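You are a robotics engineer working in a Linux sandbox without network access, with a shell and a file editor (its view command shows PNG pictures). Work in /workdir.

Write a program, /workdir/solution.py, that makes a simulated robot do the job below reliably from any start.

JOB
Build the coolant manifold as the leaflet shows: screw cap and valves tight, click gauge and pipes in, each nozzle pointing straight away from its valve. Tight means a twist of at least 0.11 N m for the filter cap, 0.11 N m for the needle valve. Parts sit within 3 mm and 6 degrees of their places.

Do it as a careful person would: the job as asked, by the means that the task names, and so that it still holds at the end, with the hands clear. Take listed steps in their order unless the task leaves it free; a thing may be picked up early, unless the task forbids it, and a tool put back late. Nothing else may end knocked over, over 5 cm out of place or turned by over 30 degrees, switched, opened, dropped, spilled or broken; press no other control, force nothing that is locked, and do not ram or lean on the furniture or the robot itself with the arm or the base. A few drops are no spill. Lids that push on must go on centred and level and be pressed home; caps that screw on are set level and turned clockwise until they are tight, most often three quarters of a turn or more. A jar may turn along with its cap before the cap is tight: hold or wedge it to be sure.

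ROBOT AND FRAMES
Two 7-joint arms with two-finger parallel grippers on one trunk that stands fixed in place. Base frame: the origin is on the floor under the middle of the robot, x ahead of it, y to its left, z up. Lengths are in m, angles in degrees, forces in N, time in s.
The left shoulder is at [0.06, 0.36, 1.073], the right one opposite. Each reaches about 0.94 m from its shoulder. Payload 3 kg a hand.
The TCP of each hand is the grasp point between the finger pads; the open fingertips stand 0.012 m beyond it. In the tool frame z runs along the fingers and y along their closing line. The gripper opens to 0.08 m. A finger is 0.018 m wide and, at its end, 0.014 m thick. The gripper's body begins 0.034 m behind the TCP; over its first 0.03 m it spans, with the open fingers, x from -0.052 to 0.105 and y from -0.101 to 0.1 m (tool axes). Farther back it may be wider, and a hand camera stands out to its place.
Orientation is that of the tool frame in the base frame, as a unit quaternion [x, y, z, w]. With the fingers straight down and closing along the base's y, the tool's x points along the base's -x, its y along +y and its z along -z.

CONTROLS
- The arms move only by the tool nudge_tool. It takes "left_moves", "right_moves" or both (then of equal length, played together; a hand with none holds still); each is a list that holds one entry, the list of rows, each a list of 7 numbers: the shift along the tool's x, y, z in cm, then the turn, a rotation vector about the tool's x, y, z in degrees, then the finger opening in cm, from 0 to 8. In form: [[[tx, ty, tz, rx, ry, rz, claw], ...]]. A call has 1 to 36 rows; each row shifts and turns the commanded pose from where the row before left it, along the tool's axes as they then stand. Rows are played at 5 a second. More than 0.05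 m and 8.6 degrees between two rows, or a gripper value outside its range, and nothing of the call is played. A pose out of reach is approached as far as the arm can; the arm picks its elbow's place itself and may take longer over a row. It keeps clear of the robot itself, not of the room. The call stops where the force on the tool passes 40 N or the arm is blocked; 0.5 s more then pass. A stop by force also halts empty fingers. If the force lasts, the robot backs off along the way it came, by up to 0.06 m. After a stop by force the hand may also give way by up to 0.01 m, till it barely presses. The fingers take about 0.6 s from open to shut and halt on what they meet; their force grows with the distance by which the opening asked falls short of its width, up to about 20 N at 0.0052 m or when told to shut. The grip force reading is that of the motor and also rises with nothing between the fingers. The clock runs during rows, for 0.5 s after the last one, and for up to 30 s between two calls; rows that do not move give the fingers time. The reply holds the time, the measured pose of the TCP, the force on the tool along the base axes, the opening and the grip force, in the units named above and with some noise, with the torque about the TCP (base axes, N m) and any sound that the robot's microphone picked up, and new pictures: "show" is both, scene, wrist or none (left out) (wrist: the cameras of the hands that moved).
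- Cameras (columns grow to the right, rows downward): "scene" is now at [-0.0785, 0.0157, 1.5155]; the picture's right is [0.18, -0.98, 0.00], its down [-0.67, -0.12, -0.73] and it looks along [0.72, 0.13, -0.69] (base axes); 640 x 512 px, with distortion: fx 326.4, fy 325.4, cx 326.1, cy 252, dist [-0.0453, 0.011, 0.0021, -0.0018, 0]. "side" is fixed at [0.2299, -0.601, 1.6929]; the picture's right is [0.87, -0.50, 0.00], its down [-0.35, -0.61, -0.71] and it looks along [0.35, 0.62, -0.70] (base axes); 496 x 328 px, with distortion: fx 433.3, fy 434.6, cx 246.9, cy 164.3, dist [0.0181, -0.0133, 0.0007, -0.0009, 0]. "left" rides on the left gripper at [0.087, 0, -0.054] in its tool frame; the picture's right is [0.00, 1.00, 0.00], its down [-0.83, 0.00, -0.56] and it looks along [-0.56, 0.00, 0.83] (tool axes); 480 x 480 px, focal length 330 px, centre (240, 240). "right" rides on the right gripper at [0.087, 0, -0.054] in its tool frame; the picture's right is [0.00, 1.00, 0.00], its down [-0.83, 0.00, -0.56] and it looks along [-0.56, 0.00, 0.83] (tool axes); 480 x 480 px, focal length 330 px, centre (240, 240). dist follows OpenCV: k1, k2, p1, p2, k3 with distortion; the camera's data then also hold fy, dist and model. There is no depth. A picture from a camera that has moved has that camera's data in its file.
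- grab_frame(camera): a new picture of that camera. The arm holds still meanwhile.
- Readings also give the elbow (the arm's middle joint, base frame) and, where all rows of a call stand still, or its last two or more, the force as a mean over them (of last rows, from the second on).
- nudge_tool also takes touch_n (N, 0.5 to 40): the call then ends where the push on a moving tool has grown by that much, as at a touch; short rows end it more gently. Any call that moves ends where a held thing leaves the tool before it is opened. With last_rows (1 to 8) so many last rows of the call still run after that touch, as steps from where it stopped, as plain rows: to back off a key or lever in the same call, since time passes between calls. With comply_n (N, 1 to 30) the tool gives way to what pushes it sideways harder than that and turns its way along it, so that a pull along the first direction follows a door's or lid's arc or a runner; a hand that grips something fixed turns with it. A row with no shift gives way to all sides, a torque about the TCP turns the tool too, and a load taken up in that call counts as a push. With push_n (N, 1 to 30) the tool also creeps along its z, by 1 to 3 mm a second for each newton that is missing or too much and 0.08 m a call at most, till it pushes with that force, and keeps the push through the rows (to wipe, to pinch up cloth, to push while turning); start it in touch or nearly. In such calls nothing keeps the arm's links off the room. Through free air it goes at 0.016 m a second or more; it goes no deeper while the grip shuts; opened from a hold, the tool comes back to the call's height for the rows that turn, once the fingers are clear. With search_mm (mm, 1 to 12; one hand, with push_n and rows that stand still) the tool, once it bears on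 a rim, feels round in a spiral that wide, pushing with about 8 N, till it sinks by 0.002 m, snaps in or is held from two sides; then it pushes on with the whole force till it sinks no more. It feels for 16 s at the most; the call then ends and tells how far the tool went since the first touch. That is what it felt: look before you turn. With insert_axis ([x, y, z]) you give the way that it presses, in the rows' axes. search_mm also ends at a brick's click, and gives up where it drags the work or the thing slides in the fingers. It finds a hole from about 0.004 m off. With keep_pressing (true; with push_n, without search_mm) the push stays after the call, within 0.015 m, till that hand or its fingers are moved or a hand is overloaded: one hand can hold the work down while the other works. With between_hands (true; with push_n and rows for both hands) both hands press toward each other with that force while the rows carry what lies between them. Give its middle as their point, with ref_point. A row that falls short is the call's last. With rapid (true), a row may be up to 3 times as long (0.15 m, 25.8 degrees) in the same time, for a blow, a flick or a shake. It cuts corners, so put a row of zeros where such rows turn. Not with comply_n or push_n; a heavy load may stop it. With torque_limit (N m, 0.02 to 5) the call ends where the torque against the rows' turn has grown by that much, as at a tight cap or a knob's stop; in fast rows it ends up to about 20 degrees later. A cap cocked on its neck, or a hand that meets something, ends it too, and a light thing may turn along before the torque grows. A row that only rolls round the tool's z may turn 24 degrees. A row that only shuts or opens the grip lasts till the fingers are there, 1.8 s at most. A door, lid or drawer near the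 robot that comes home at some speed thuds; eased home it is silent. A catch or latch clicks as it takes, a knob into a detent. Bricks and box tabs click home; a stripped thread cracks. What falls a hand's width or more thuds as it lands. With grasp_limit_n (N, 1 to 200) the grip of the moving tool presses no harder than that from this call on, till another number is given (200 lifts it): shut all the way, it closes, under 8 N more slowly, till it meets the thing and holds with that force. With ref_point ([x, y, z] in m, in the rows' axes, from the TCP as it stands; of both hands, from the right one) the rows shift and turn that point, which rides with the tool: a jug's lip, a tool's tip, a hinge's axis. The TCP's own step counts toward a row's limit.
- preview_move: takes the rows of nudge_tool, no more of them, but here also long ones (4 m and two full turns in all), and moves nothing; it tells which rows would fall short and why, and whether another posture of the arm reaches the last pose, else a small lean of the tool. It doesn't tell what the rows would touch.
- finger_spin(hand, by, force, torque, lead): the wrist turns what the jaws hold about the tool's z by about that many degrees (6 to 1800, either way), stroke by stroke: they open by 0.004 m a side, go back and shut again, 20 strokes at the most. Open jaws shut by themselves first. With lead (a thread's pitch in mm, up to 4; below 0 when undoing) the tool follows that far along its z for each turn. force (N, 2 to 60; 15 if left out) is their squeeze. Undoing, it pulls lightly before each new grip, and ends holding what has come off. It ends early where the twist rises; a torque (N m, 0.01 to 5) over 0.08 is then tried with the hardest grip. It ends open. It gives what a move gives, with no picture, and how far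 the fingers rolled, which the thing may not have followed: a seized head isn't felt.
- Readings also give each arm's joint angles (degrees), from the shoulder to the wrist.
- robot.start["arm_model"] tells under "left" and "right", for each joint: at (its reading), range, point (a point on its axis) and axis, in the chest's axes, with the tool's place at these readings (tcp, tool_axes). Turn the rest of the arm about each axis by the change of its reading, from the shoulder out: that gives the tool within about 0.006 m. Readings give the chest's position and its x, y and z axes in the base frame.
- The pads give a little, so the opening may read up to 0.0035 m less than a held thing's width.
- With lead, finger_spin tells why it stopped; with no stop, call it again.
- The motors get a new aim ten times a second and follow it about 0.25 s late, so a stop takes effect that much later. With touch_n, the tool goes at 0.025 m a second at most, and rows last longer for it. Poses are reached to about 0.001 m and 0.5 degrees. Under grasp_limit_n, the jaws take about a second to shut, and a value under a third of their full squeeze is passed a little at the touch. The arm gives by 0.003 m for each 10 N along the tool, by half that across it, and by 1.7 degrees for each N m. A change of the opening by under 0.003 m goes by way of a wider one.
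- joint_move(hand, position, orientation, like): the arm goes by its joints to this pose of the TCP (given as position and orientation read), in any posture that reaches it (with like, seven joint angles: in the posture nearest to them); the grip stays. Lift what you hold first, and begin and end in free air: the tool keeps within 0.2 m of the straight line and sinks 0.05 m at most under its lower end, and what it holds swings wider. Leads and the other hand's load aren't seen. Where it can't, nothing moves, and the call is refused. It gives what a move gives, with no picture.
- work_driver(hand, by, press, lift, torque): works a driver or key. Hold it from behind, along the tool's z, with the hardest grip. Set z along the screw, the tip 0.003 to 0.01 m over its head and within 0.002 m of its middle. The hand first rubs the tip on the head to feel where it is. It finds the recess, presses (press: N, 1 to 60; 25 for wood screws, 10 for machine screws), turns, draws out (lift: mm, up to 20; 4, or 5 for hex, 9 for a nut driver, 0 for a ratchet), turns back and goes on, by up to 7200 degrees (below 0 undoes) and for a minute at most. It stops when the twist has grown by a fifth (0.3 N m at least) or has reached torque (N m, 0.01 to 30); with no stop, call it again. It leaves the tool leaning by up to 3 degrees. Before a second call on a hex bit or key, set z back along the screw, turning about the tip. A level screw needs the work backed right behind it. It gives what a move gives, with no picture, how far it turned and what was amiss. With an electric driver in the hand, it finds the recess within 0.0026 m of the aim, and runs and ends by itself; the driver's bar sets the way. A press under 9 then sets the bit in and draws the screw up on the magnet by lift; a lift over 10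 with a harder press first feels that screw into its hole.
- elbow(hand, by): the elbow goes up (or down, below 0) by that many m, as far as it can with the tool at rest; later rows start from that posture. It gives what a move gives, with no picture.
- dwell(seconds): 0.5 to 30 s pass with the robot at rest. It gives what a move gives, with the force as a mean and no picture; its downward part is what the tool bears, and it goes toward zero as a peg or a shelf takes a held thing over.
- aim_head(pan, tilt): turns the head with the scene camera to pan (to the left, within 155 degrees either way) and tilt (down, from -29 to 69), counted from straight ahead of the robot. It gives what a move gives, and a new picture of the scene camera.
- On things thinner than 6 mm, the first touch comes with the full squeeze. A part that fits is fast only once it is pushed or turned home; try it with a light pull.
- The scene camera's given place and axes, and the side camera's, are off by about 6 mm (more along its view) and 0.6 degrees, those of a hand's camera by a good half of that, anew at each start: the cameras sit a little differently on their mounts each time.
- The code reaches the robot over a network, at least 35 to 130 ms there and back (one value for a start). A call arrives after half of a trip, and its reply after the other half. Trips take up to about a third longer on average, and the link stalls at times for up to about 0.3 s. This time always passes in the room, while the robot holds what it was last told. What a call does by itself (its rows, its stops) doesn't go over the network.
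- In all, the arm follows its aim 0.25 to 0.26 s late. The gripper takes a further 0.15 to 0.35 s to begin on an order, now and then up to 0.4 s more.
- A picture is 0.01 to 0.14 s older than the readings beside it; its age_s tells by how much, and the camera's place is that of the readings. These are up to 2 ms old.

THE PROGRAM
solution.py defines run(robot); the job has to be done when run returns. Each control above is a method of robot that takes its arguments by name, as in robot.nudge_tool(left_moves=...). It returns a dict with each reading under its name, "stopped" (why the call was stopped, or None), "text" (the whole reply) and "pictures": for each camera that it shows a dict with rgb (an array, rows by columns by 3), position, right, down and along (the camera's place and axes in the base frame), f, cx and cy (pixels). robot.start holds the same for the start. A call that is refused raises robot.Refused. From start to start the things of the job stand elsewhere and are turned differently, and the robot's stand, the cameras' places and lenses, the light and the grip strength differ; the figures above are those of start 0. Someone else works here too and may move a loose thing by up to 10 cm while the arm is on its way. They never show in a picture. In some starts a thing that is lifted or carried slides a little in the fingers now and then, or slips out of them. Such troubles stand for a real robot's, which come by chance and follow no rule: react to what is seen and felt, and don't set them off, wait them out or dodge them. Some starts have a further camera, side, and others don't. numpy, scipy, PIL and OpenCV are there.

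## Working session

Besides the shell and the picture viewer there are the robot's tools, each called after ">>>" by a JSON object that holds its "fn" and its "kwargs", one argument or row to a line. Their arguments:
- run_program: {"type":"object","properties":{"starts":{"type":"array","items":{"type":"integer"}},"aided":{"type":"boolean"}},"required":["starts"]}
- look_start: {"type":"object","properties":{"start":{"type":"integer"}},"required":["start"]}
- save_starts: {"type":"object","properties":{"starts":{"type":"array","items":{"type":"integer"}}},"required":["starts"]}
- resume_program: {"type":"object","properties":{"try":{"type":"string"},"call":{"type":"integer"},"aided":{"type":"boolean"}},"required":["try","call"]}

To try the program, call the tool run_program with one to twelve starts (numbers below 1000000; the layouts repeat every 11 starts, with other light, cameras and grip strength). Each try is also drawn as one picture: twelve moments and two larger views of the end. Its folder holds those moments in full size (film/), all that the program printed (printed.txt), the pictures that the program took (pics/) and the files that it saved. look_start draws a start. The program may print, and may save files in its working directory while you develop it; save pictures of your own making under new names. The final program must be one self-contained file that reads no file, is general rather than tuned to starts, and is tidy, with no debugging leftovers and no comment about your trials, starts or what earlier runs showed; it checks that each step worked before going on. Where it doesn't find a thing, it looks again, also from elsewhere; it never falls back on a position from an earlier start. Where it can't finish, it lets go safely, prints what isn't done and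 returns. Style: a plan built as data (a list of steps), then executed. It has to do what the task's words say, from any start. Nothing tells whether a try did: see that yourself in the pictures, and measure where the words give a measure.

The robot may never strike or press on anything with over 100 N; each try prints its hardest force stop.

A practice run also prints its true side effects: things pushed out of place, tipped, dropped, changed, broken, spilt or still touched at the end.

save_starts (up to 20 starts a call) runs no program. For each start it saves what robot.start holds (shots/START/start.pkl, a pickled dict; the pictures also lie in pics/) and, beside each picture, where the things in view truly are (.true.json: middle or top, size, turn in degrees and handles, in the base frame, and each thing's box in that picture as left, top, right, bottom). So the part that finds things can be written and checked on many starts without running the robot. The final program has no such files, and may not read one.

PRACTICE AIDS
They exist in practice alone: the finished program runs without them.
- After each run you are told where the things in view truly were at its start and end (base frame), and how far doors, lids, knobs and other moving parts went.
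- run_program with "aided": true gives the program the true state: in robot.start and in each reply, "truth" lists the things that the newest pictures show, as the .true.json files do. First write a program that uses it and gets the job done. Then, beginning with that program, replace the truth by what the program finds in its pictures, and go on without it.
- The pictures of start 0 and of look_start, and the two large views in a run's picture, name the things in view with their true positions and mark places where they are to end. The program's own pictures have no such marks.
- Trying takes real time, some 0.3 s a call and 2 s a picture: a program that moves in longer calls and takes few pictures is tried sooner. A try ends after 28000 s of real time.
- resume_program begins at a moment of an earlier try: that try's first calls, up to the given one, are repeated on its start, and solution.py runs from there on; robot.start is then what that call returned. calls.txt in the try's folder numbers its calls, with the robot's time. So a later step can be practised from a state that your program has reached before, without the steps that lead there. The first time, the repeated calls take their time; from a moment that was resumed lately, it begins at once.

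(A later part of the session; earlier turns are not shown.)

```bash
cd /workdir; cat src/20_view.py src/40_scout.py
```

```text
# ---------------------------------------------------------------- pictures

class View:
    """One picture with its camera. A hand camera's place follows the arm's calibration."""

    def __init__(self, picture, arm=None):
        u, _, v = np.linalg.svd(np.array([picture["right"], picture["down"], picture["along"]], float).T)
        self.given = pose(picture["position"], u @ v)
        self.focal = np.array([picture["f"], picture.get("fy", picture["f"])], float)
        self.middle = np.array([picture["cx"], picture["cy"]], float)
        self.distortion = picture.get("dist")
        self.arm = arm
        self.load = Shape()
        if arm:
            self.tool, self.gap = pose(arm.tool[:3, 3], (self.given @ inverse(CAMERA_MOUNT))[:3, :3]), arm.width
        logs = np.log(cv2.GaussianBlur(np.asarray(picture["rgb"]).astype(np.float32), (0, 0), 0.6) + 12)
        red, blue = (tint - np.median(tint) for tint in (logs[..., 0] - logs[..., 1], logs[..., 2] - logs[..., 1]))
        hue, chroma = np.degrees(np.arctan2(blue, red)), np.hypot(red, blue)
        self.grey = logs.mean(2)
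        self.tone = np.dstack([self.grey, red, blue])
        self.maps = [ramp(chroma, 0.1, 0.55) * ramp(half - abs(wrap(hue - mid)), -4, 4) for mid, half in HUES.values()]
        self.maps.append(ramp(self.grey - np.percentile(self.grey, 35), 0.1, 0.9) * ramp(chroma, 0.3, 0.15))
        self.tints = np.dstack(self.maps[:WHITE])

    @property
    def camera(self):
        return self.tool @ self.arm.mount if self.arm else self.given

    def project(self, points, camera=None):
        camera = self.camera if camera is None else camera
        seen = (np.asarray(points) - camera[:3, 3]) @ camera[:3, :3]
        flat = seen[..., :2] / np.maximum(seen[..., 2:], 1e-3)
        if self.distortion is not None:
            k1, k2, p1, p2, _ = self.distortion
            x, y = np.clip(flat[..., 0], -2, 2), np.clip(flat[..., 1], -2, 2)
            r2 = x * x + y * y
            gain = 1 + k1 * r2 + k2 * r2 * r2
            flat = np.stack([x * gain + 2 * p1 * x * y + p2 * (r2 + 2 * x * x),
                             y * gain + p1 * (r2 + 2 * y * y) + 2 * p2 * x * y], -1)
        return flat * self.focal + self.middle

    def rays(self, pixels):
        flat = (pixels - self.middle) / self.focal
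        return unit(np.concatenate([flat, np.ones_like(flat[..., :1])], -1)) @ self.camera[:3, :3].T

    def sees(self, points):
        """Whether points lie in the picture, and not behind a finger or what the fingers hold."""
        pixels = self.project(points)
        seen = np.all((pixels > 3) & (pixels < np.array(self.grey.shape[::-1]) - 4), -1)
        if self.arm:
            eye = self.arm.mount[:3, 3]
            way = (points - self.tool[:3, 3]) @ self.tool[:3, :3] - eye
            for face in (10 * MM, -10 * MM):
                share = (face - eye[0]) / np.minimum(way[..., 0], -1e-6)
                aside, deep = abs(eye[1] + share * way[..., 1]) - self.gap / 2, eye[2] + share * way[..., 2]
                finger = (aside > (1.5 if self.gap < 0.06 else -3) * MM) & (aside < np.maximum(17 * MM, 6 * MM - deep))
                seen &= ~((share < 1) & finger & (deep < 15 * MM))
        if len(self.load.rods):
            seen &= self.load.cast(self.camera[:3, 3], self.rays(pixels.reshape(-1, 2))).reshape(seen.shape) < 0
        return seen


def sample(image, pixels):
    """The image's values at any array of pixel positions, interpolated."""
    flat = np.clip(pixels.reshape(-1, 2), -9, 9999)
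    grid = np.zeros((len(flat) // 512 + 1, 512, 2), np.float32)
    grid.reshape(-1, 2)[:len(flat)] = flat
    values = cv2.remap(image, grid, None, cv2.INTER_LINEAR, borderMode=cv2.BORDER_REPLICATE)
    return values.reshape((-1,) + image.shape[2:])[:len(flat)].reshape(pixels.shape[:-1] + image.shape[2:])


def blend(views, colour, points):
    """How well points show a colour, as a mean over the views that see them, the nearer ones first."""
    total, weight = 0.0, 1e-9
    for view in views:
        share = view.sees(points) / np.sum((points - view.camera[:3, 3]) ** 2, -1)
        total, weight = total + share * sample(view.maps[colour], view.project(points)), weight + share
    return total / weight


# ---------------------------------------------------------------- fitting a shape to the edges in pictures

def match_edges(shape, frame, view, reach):
    """The shape's edges in view, and where within reach the picture shows each of them and how clearly."""
    shape, eye = shape.placed(frame), view.camera[:3, 3]
    pixel = np.linalg.norm(frame[:3, 3] - eye) / view.focal[0]
    marks = np.c_[shape.marks[:, :3], np.cross(UP, shape.marks[:, 3:]), np.full(len(shape.marks), -1)]
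    edges = np.vstack([shape.rims(3 * pixel), shape.flanks(eye, 3 * pixel), marks])
    edges = edges[view.sees(edges[:, :3])]
    points, owner = edges[:, :3], edges[:, 6].astype(int)
    pixels = view.project(points)
    normal = unit(view.project(points + 0.1 * MM * edges[:, 3:6]) - pixels)[:, ::-1] * [-1, 1]
    front, back = (shape.cast(eye, view.rays(pixels + side * normal)) for side in (1.2, -1.2))
    colours = np.append(shape.colour, -1)
    keep = np.where(owner < 0, (front < 0) & (back < 0),
                    ((front == owner) | (back == owner)) & (colours[front] != colours[back]))
    points, owner, pixels, normal = points[keep], owner[keep], pixels[keep], normal[keep]
    tint = (colours[front[keep], None] == np.arange(WHITE)) * 1.0 - (colours[back[keep], None] == np.arange(WHITE))
    span = max(2.5, reach / pixel)
    offsets = np.arange(-math.ceil(span) - 1, math.ceil(span) + 1.1, 0.5)
    line = pixels[:, None] + offsets[:, None] * normal[:, None]
    light = np.exp(sample(view.grey, line))
    shade = 3 * ndimage.gaussian_filter1d(light / light.mean(1, keepdims=True), 1.0, order=1, mode="nearest")
    hue = 2 * ndimage.gaussian_filter1d(np.sum(sample(view.tints, line) * tint[:, None], 2), 1.0, order=1, mode="nearest")
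    rise = np.where(tint.any(1)[:, None], hue, np.where(owner[:, None] < 0, shade, abs(shade)))
    crest = (rise[:, 1:-1] >= rise[:, :-2]) & (rise[:, 1:-1] > rise[:, 2:])
    merit = np.sqrt(np.maximum(rise[:, 1:-1], 0)) * crest * np.exp(-(offsets[1:-1] / span) ** 2)
    rows, best = np.arange(len(rise)), merit.argmax(1) + 1
    before, top, after = (rise[rows, best + step] for step in (-1, 0, 1))
    offset = offsets[best] + 0.25 * np.clip((after - before) / np.maximum(2 * top - before - after, 1e-6), -1, 1)
    clear = ramp(top, 0.03, 0.13) * (merit.max(1) > 0)
    return carry(inverse(frame), points), pixels + offset[:, None] * normal, normal, clear


def fit_shape(shape, frame, views, freedom, reaches=(4, 2, 1), axes=np.eye(3), pivot=(0, 0, 0)):
    """Moves a shape onto its edges. Returns its frame and the share of its edges that are there.

    freedom says how far it is likely to be off, in mm along the axes and in degrees about them.
    """
    free = np.flatnonzero(freedom)
    scale = np.multiply(freedom, [MM] * 3 + [math.pi / 180] * 3)[free]
    start, centre = frame, carry(frame, pivot)

    def moved(guess):
        change = np.zeros(6)
        change[free] = guess * scale
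        spin = Rotation.from_rotvec(axes @ change[3:]).as_matrix()
        return pose(centre + axes @ change[:3] - spin @ centre, spin) @ start

    def misses(guess):
        frame = moved(guess)
        return np.concatenate([np.sum((view.project(carry(frame, points)) - pixels) * normal, 1)
                               for view, (points, pixels, normal, _) in zip(views, matches)])

    guess = np.zeros(len(free))
    for reach in reaches:
        matches = [match_edges(shape, moved(guess), view, reach * MM) for view in views]
        clear = np.concatenate([match[3] for match in matches])
        if clear.sum() < 8:
            return start, 0.0
        miss = misses(guess)
        jacobian = np.stack([misses(guess + 1e-3 * step) - miss for step in np.eye(len(free))], 1) / 1e-3
        step = np.zeros(len(free))
        for slack in np.array([2.0, 1.2, 0.7, 0.5, 0.4, 0.4]) * max(1.5, reach):
            weight = clear / (1 + ((miss + jacobian @ step) / slack) ** 2) ** 2 * min(4.0, 200 / clear.sum())
            step = -np.linalg.solve(jacobian.T * weight @ jacobian + np.eye(len(free)), jacobian.T * weight @ miss + guess)
        guess = guess + step
    slack = np.concatenate([np.full(len(match[3]), max(1.2, 0.7 * MM * view.focal[0] / np.linalg.norm(view.camera[:3, 3] - centre)))
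                            for view, match in zip(views, matches)])
    return moved(guess), float(np.sum(clear * np.exp(-(misses(guess) / slack) ** 2)) / (len(clear) + 4))


# ---------------------------------------------------------------- finding things

class Patch:
    """A level grid of places to search, given by its middle frame and its half sizes."""

    def __init__(self, frame, halves, cell=2.5 * MM):
        self.frame, self.cell = frame, cell
        xs, ys = (np.arange(-half, half, cell) for half in halves)
        self.places = carry(frame, np.stack(np.meshgrid(xs, ys, [0.0], indexing="ij"), -1)[:, :, 0])

    def at(self, height):
        return self.places * [1, 1, 0] + height * UP

    def contrast(self, image, halves, band, yaw=None):
        """The image just inside an outline, less the image just outside; the outline is round without a yaw."""
        count = int((np.hypot(*halves) + band) / self.cell) + 1
        spots = np.stack(np.mgrid[-count:count + 1, -count:count + 1], -1) * self.cell
        if yaw is None:
            out = np.linalg.norm(spots, axis=-1) - halves[0]
        else:
            out = np.max(abs(spots @ (self.frame[:3, :3].T @ turn(UP, yaw))[:2, :2]) - halves, -1)
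        inside, outside = (ramp(band / 2 - abs(out + side * band / 2), -self.cell / 2, self.cell / 2) for side in (1, -1))
        return cv2.filter2D(np.float32(image), -1, inside / inside.sum() - outside / outside.sum(),
                            borderType=cv2.BORDER_CONSTANT)

    def peaks(self, score, apart, count, least):
        top = (score == ndimage.maximum_filter(score, int(apart / self.cell) * 2 + 1)) & (score > least)
        return [tuple(spot) for spot in np.argwhere(top)[np.argsort(-score[top])[:count]]]

    def rectangles(self, image, size, band, yaws, count):
        """The frames of the brightest rectangles of a size."""
        best, best_yaw = np.full(image.shape, -np.inf), np.zeros(image.shape)
        for yaw in yaws:
            score = self.contrast(image, np.array(size[:2]) / 2, band, yaw)
            best_yaw[score > best] = yaw
            best = np.maximum(best, score)
        return [pose(self.at(TABLE_Z)[spot], turn(UP, best_yaw[spot])) for spot in self.peaks(best, 0.03, count, 0.12)]


def find_table(view):
    """The frame of the table top's middle, x pointing away, and points on the leaflet that stands on it."""
    patch = Patch(pose([0.6, 0, TABLE_Z]), (1.1, 1.4), 8 * MM)
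    tone = sample(cv2.blur(view.tone, (3, 3)), view.project(patch.places))
    column, row = view.middle.astype(int)
    tone -= np.median(view.tone[row - 35:row + 35, column - 110:column + 110], (0, 1))
    alike = np.exp(-np.sum((tone / [0.25, 0.05, 0.05]) ** 2, -1)) * view.sees(patch.places)
    found = patch.rectangles(alike, TABLE_SIZE, 0.05, np.arange(-80, 80.1, 1.0), 1)
    if not found:
        raise Setback("the table is not in sight")
    local = carry(inverse(found[0]), patch.places)[..., :2]
    bright = np.all(abs(local) < np.array(TABLE_SIZE) / 2 - 0.02, -1) & (tone[..., 0] > 0.35)
    sheets, count = ndimage.label(ndimage.binary_opening(ndimage.binary_fill_holes(bright),
                                                         np.hypot(*np.mgrid[-7:8, -7:8]) < 7.3))
    at_back = np.bincount(sheets[(local[..., 0] > 0.1) & (abs(local[..., 1]) < 0.4)], minlength=count + 2)[1:]
    if not at_back.any():
        return found[0], np.zeros((0, 3))
    hull = cv2.convexHull(np.float32(patch.places[sheets == at_back.argmax() + 1][:, :2]))[:, 0]
    outline = np.vstack([np.linspace(a, b, 2 + int(np.linalg.norm(b - a) / 0.01)) for a, b in zip(hull, np.roll(hull, 1, 0))])
    return found[0], np.c_[outline, np.full(len(outline), TABLE_Z)]


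def near_views(views, place, count=3):
    views = [view for view in views if view.sees(place)]
    return sorted(views, key=lambda view: np.linalg.norm(view.camera[:3, 3] - place))[:count]


def find_plates(plate, shape, views, patch):
    """Places where a plate may lie, each with the share of its edges that are there, the best first."""
    image = blend(views, WHITE, patch.at(TABLE_Z + plate.size[2]))
    found = []
    for frame in patch.rectangles(image, plate.size, 8 * MM, np.arange(0, 180, 3.0), 4):
        for flip in (0, 180) if plate is BLOCK else (0,):
            for view in near_views(views, carry(frame, UP * plate.size[2]), 2):
                found.append(fit_shape(shape, frame @ pose(axes=turn(UP, flip)), [view], [20, 20, 0, 0, 0, 8], (8, 5, 3, 2, 1)))
    return sorted(found, key=lambda hit: -hit[1])


def best_turned(shape, frames, views):
    """Of many frames, the one in which the rods lie best on their colours."""
    along = sum(blend(views, min(colour, WHITE), carry(frames, np.linspace(*ends, 7)[1:-1])).mean(1) * length
                for ends, colour, length in zip(shape.ends, shape.colour, shape.length))
    return frames[np.argmax(along)]


def find_parts(part, views, patch, rests, count=5):
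    """Likewise for a part that rests in one of the given ways."""
    found = []
    for rest, key in rests:
        middle, radius = part.shape.ends[key].mean(0), part.shape.radius[key]
        places = patch.at(carry(rest, middle)[2])
        score = patch.contrast(blend(views, min(part.shape.colour[key], WHITE), places), [radius * 1.1, 0], radius)
        lying = abs(rest[2, 2]) < 0.99
        for spot in patch.peaks(score, radius, count, 0.1):
            near = near_views(views, places[spot])
            if near:
                turns = pose(places[spot], turn(UP, np.arange(0, 360 if lying else 1, 5.0)))
                frame = best_turned(part.shape, turns @ shifted(rest, -carry(rest, middle)), near)
                found.append(fit_shape(part.shape, frame, near, [8, 8, 0, 0, 0, 15 * lying], (5, 3, 2, 1), pivot=middle))
    return sorted(found, key=lambda hit: -hit[1])


def find_pipes(kinds, holder, views):
    """The frame and quality of each kind of pipe, in whichever of the holder's holes it stands."""
    fits = {}
    for kind, x in itertools.product(kinds, (-55, 0, 55)):
        shape = kind.shape.above(20 * MM)
        frames = holder @ pose(np.array([x, 0, 6]) * MM, turn(UP, np.arange(0, 360, 4.0)))
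        fits[kind, x] = fit_shape(shape, best_turned(shape, frames, views), views, [4, 4, 0.5, 0.5, 0.5, 8], (5, 3, 2, 1, 1))
    holes = max(itertools.permutations((-55, 0, 55), len(kinds)), key=lambda xs: sum(fits[pair][1] for pair in zip(kinds, xs)))
    return [fits[pair] for pair in zip(kinds, holes)]
< truncated lines 263-268 >
...  frame, quality = fit_shape(shape, frame, [view], [8, 8, 8, 2, 2, 2], (2, 1, 1))
    points = np.array([(x, y, 30) for x, y in [*HOLES, (-90, 0)]]) * MM
    points = points[view.sees(carry(frame, points))]
    return (view, points, view.project(carry(frame, points))) if quality > 0.5 and len(points) > 4 else None


def fit_mount(groups):
    """The hand camera's true mount, from groups of sightings with the block at rest in each group."""
    def mount(guess):
        return CAMERA_MOUNT @ pose(guess[:3] * 3 * MM, Rotation.from_rotvec(np.radians(guess[3:6] * 0.4)).as_matrix())

    def misses(guess):
        out = [guess[:6]]
        for (frame, sightings), (x, y, yaw) in zip(groups, guess[6:].reshape(-1, 3)):
            frame = frame @ pose([x * MM, y * MM, 0], turn(UP, yaw))
            out += [(view.project(carry(frame, points), view.tool @ mount(guess)) - pixels).ravel() / 0.3
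                    for view, points, pixels in sightings]
        return np.concatenate(out)

    result = least_squares(misses, np.zeros(6 + 3 * len(groups)), loss="soft_l1", f_scale=2)
    return mount(result.x), 0.3 * np.sqrt(np.mean(result.fun[6:] ** 2))


def read_dial(frame, views):
    """The gauge's frame turned to its dial, which the green and the red arc of the scale give away."""
    angles = np.arange(0, 360, 1.0)
    ring = toward(angles)[:, None] * np.linspace(10, 15, 6)[:, None] * MM + GAUGE.box[1, 2] * UP
    dials = [fit_shape(GAUGE.shape.above(34 * MM), frame, [view], [1, 1, 0, 0, 0, 0], (2, 1, 0.7))[0] for view in views]
    tint = sum(sample(view.tone, view.project(carry(dial, ring)))[..., 1].mean(1) for view, dial in zip(views, dials))
    arcs = [ramp(20 - abs(wrap(angles - yaw - DIAL_RED)), -3, 3) - ramp(45 - abs(wrap(angles - yaw - DIAL_GREEN)), -3, 3)
            for yaw in angles]
    return frame @ pose(axes=turn(UP, angles[np.argmax(np.array(arcs) @ (tint - tint.mean()))]))


# ---------------------------------------------------------------- moving about and looking

GOOD_FIT = 0.42


class Scout:
    """Takes the hands about the table, and keeps the bench's picture of it true."""

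    def __init__(self, robot):
        self.robot = robot
        self.arms = [Arm(robot, side) for side in ("left", "right")]
        self.pan = float(robot.start["head pan, tilt"][0])
        self.bench = None
        self.busy = None
        self.held = None
        self.sightings = {arm: [] for arm in self.arms}

    def park(self, arm):
        side = 1 if arm.side == "left" else -1
        bearing = self.pan + 55 * side
        if arm is self.busy:
            self.travel(arm, arm.aloft(arm.tool, 0.62))
        arm.swing_to(pose((arm.model.shoulder + 0.40 * toward(bearing)) * [1, 1, 0] + 1.12 * UP, hand_axes(bearing - 45 * side)))
        self.busy = None

    def go(self, arm, goal, step=0.035):
        """Takes a hand, and what it holds, to a pose, with the elbow up. The other hand makes room."""
        if self.busy is not arm:
            if self.busy:
                self.park(self.busy)
            self.busy = arm
            arm.swing_to(arm.aloft(goal, 0.62))
        for last in (False, True):
            if arm.twist(goal) > 90:
                log("twisted", arm.joints.round())
                self.travel(arm, arm.aloft(goal, 0.52))
                arm.swing_to(arm.aloft(goal, 0.62))
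            try:
                self.travel(arm, goal, step)
                if arm.twist(goal) <= 90:
                    break
            except Setback as trouble:
                if last or "out of reach" not in str(trouble):
                    raise
                arm.raise_elbow()
        if arm.twist(goal) > 20:
            log("elbow", arm.joints.round(), arm.reply["t"])
            arm.raise_elbow()

    def travel(self, arm, goal, step=0.035, without=()):
        """Goes by a clear way; where none shows, by one high above everything."""
        points = self.bench.obstacles(*without, self.held and self.held.thing)
        way = self.bench.route(arm, arm.tool, goal, max(arm.width, arm.opening), points, self.held)
        log("go", arm.side, goal, way and [int(w[2, 3] * 1000) for w in way])
        arm.move(*(way or [raised(arm.tool, 0.96), arm.aloft(goal, 0.55), raised(goal, 0.96), goal]), step=step)
        log("   go joints", *arm.joints.round().astype(int), "|", *arm.model.solve(arm.tool[None])[0][0].round().astype(int))

    def look_at(self, target, distance, count=1, arm=None, **wishes):
        """Pictures of a place from different sides, by the given hand or the one that has it easiest."""
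        arms = [self.held.arm] if self.held else [arm] if arm else [a for a in self.arms if self.sightings[a]] or self.arms
        options = [(self.bench.viewpoints(arm, target, distance, count, self.held, **wishes), arm) for arm in arms]
        poses, arm = min(options, key=lambda o: sum(cost - 50 for cost, _ in o[0]) + 0.7 * (o[1] is not self.busy))
        views = []
        for _, tool in sorted(poses, key=lambda p: arm.model.roll(split_axes(p[1])[1], target)):
            if not self.held:
                arm.opening = OPEN
            try:
                self.go(arm, tool)
            except Setback as trouble:
                if "out of reach" not in str(trouble):
                    raise
            views.append(arm.look())
            if self.held:
                self.see_held(views[-1])
        return views

    def see_held(self, view):
        """Measures whether the held part has slid between the pads, and notes what it hides."""
        held, tool = self.held, view.tool
        start, pivot = tool @ held.frame, inverse(held.frame)[:3, 3]
        axes = np.column_stack([unit(np.cross(tool[:3, 1], UP)), tool[:3, 1], UP])
        fits = [fit_shape(held.shape, shifted(start, -slide * MM * UP), [view], [0.1, 0.1, 2, 0, 0, 0], (2, 1, 0.7), axes, pivot)
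                for slide in range(-3, 16, 3)]
        frame, quality = max(fits, key=lambda fit: fit[1] - 6 * np.linalg.norm((fit[0] - start)[:3, 3]))
        if quality < 0.7 * held.quality:
            tips = [tool @ pose(axes=turn(LEFT, tip)) @ inverse(tool) @ frame for tip in np.arange(-30, 31, 10.0)]
            fits = [fit_shape(held.shape, tip, [view], [4, 0.3, 4, 0, 6, 0], (6, 4, 2, 1, 0.7), axes, pivot) for tip in tips]
            frame, quality = max([(frame, quality + 0.1)] + fits, key=lambda fit: fit[1])
        log("held", quality, held.quality, ((frame - start)[:3, 3] @ axes / MM).round(1), angle_between(frame[:3, 2], start[:3, 2]))
        dump("held", held.arm, held.thing, held.frame, view)
        if quality > GOOD_FIT and np.linalg.norm((frame - start)[:3, 3]) > 1.2 * MM:
            self.held = held._replace(frame=inverse(tool) @ frame)
        if held.thing.kind is GAUGE and held.sure:
            self.held = held._replace(frame=inverse(tool) @ read_dial(tool @ self.held.frame, [view]))
        view.load = held.thing.kind.shape.placed(tool @ self.held.frame)

    def sweep(self, aside=0.0, distance=0.40):
        """Pictures of all the front of the table."""
        facing = heading(self.bench.table[:3, 0]) + aside
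        return [view for y in np.linspace(0.48, -0.48, 6) for view in self.look_at(
            carry(self.bench.table, [-0.13, y, 0.03]), distance, off_plumb=22.0, facing=facing)]

    @property
    def front(self):
        return Patch(self.bench.table @ pose(-0.11 * AHEAD), (0.24, 0.6))

    def calibrate(self, arm, distance):
        """Works out from the block's holes how the hand's camera really sits."""
        bench = self.bench
        views = self.look_at(bench.block.middle, distance, 3, arm)
        seen = [sighting for sighting in (sight_block(bench.block_shape(), bench.block.frame, view) for view in views) if sighting]
        log("calibrate", arm.side, len(views), len(seen))
        if len(seen) > 1:
            mount, miss = fit_mount(self.sightings[arm] + [(bench.block.frame, seen)])
            if miss > 0.8:
                raise Setback("the pictures of the block don't agree")
            arm.mount = mount
            self.sightings[arm].append((bench.block.frame, seen))
        if len(views) > 1 and not (self.sightings[arm] and self.see_block(views)):
            raise Setback("the block is not where it was")

    def survey(self):
        """Finds the table and everything on it."""
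        for arm in sorted(self.arms, key=lambda arm: arm is not self.busy):
            self.park(arm)
        table, leaflet = find_table(View(self.robot.aim_head(pan=self.pan, tilt=40)["pictures"]["scene"]))
        bench = self.bench = Bench(self.arms, table, leaflet)
        views = self.sweep()
        if not self.spot_block(views, self.front):
            self.find_block()
        for arm in self.arms[::-1]:
            for _ in range(3):
                try:
                    self.calibrate(arm, 0.25)
                    break
                except Setback:
                    self.find_block()
        bench.arms = [arm for arm in self.arms if self.sightings[arm]]
        for aside in (50, -50, None):
            self.spot_holders(views, self.front)
            self.spot_parts([part for part in bench.parts if part.frame is None], views, self.front)
            if aside is None or (len(bench.holders) == 2 and all(part.frame is not None for part in bench.parts)):
                break
            views = self.sweep(aside, 0.34)
        bench.unknown = 0.045
        return True

    def see_block(self, views, least=GOOD_FIT, without=None):
        """Measures the block near where it was; tells whether it is there."""
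        bench = self.bench
        shape = bench.block_shape(without)
        frame, quality = fit_shape(shape, bench.block.frame, views, [2, 2, 0, 0, 0, 0.7], (2, 1, 1))
        if quality < 0.8:
            wide = fit_shape(shape, bench.block.frame, views, [10, 10, 0, 0, 0, 3], (8, 5, 3, 2, 1, 1))
            frame, quality = wide if wide[1] > quality + 0.03 else (frame, quality)
        log("block", quality, frame, bench.block.frame)
        if quality > least:
            bench.set_block(frame)
        return quality > least

    def spot_block(self, views, patch):
        bench = self.bench
        known = bench.block.frame is not None
        found = find_plates(BLOCK, bench.block_shape() if known else sum(HOLES.values(), BLOCK.shape), views, patch)
        if found and found[0][1] > 0.5:
            bench.set_block(found[0][0])
            return True
        return False

    def find_block(self):
        """Looks for the block round where it was, then all over the table."""
        block = self.bench.block
        if block.frame is not None:
            views = self.look_at(block.middle, 0.32, 1, off_plumb=20.0)
            if self.see_block(views, 0.6) or self.spot_block(views, Patch(block.frame, (0.3, 0.3))):
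                return
        for aside in (40, -40):
            if self.spot_block(self.sweep(aside), self.front):
                return
        raise Setback("the block is not to be found")

    def spot_holders(self, views, patch):
        """Finds the two holders, and the pipes that stand in theirs."""
        bench = self.bench
        for plate in (VALVE_HOLDER, PIPE_HOLDER):
            found = [frame for frame, quality in find_plates(plate, plate.shape, views, patch)
                     if quality > 0.62 and np.linalg.norm(frame[:3, 3] - bench.block.frame[:3, 3]) > 0.06]
            if found:
                bench.holders = [holder for holder in bench.holders if holder.kind is not plate] + [Thing(plate, found[0])]
        pipes = [part for part in bench.parts if part.kind.bent and not part.step and (part.frame is None or part.sunk)]
        for holder in bench.holders:
            if holder.kind is PIPE_HOLDER and pipes:
                close = self.look_at(holder.middle + 0.05 * UP, 0.30, 2, off_plumb=45.0)
                for pipe, (frame, quality) in zip(pipes, find_pipes([pipe.kind for pipe in pipes], holder.frame, close)):
                    log(pipe.kind.name, quality, frame, pipe.frame)
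                    pipe.frame, pipe.sunk = (frame, 20 * MM) if quality > GOOD_FIT else (None, 0.0)

    def spot_parts(self, wanted, views, patch, level=0.0):
        """Looks for parts in pictures, and gives those that are found their frames."""
        bench = self.bench
        hits = [(quality, frame, kind) for kind in {part.kind: None for part in wanted} for frame, quality in find_parts(
            kind, views, patch, [(shifted(rest, level * UP), key) for rest, key in kind.rests], 6) if quality > GOOD_FIT]
        wanted = list(wanted)
        for quality, frame, kind in sorted(hits, key=lambda hit: -hit[0]):
            part = next((part for part in wanted if part.kind is kind), None)
            middle = carry(frame, kind.points.mean(0))
            if part and box_gap(pose(middle)[None], np.zeros((2, 3)), bench.obstacles(*wanted))[0] > 8 * MM and bench.in_the_open(middle):
                log(kind.name, quality, frame, part.frame)
                part.frame, part.sunk = frame, 0.0
                wanted.remove(part)
        return not wanted

    def see_part(self, part, views):
        """Measures a part near where it was; tells whether it is there."""
        kind = part.kind
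        if len(views) < 2:
            freedom = [5, 5, 0, 0, 0, 0 if part.upright and not kind.bent else 8]
        elif part.upright and not part.sunk:
            freedom = [5, 5, 0, 0, 0, 0]
        elif part.upright:
            freedom = [5, 5, 0.5, 0.5, 0.5, 8]
        else:
            freedom = [5, 5, 1.5, 3, 3, 8]
        frame, quality = fit_shape(kind.shape.above(part.sunk), part.frame, views, freedom, (6, 4, 2, 1, 1), pivot=kind.grip)
        log(kind.name, quality, frame, part.frame)
        if quality > GOOD_FIT:
            part.frame = read_dial(frame, views) if kind is GAUGE and part.upright else frame
        return quality > GOOD_FIT

    def find_part(self, part):
        """Looks for a part round where it was, then all over the table."""
        part.step, searches = None, []
        if part.frame is not None:
            place = part.middle * [1, 1, 0] + (TABLE_Z + 0.02) * UP
            searches.append(lambda: (self.look_at(place, 0.30, 2, off_plumb=25.0), Patch(pose(place), (0.22, 0.22))))
        searches += [lambda aside=aside: (self.sweep(aside, 0.36), self.front) for aside in (0, 50, -50)]
        for search in searches:
            views, patch = search()
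            if not self.see_block(views) and any(view.sees(self.bench.block.middle) for view in views):
                self.spot_block(views, patch)
            if part.kind.bent and part.sunk:
                self.spot_holders(views, patch)
                if part.frame is not None:
                    return
            if any(self.spot_parts([part], views, patch, level) for level in (0.0, 0.03, 0.02)):
                return
        part.frame = None
        raise Setback("the %s is not to be found" % part.kind.name)
```

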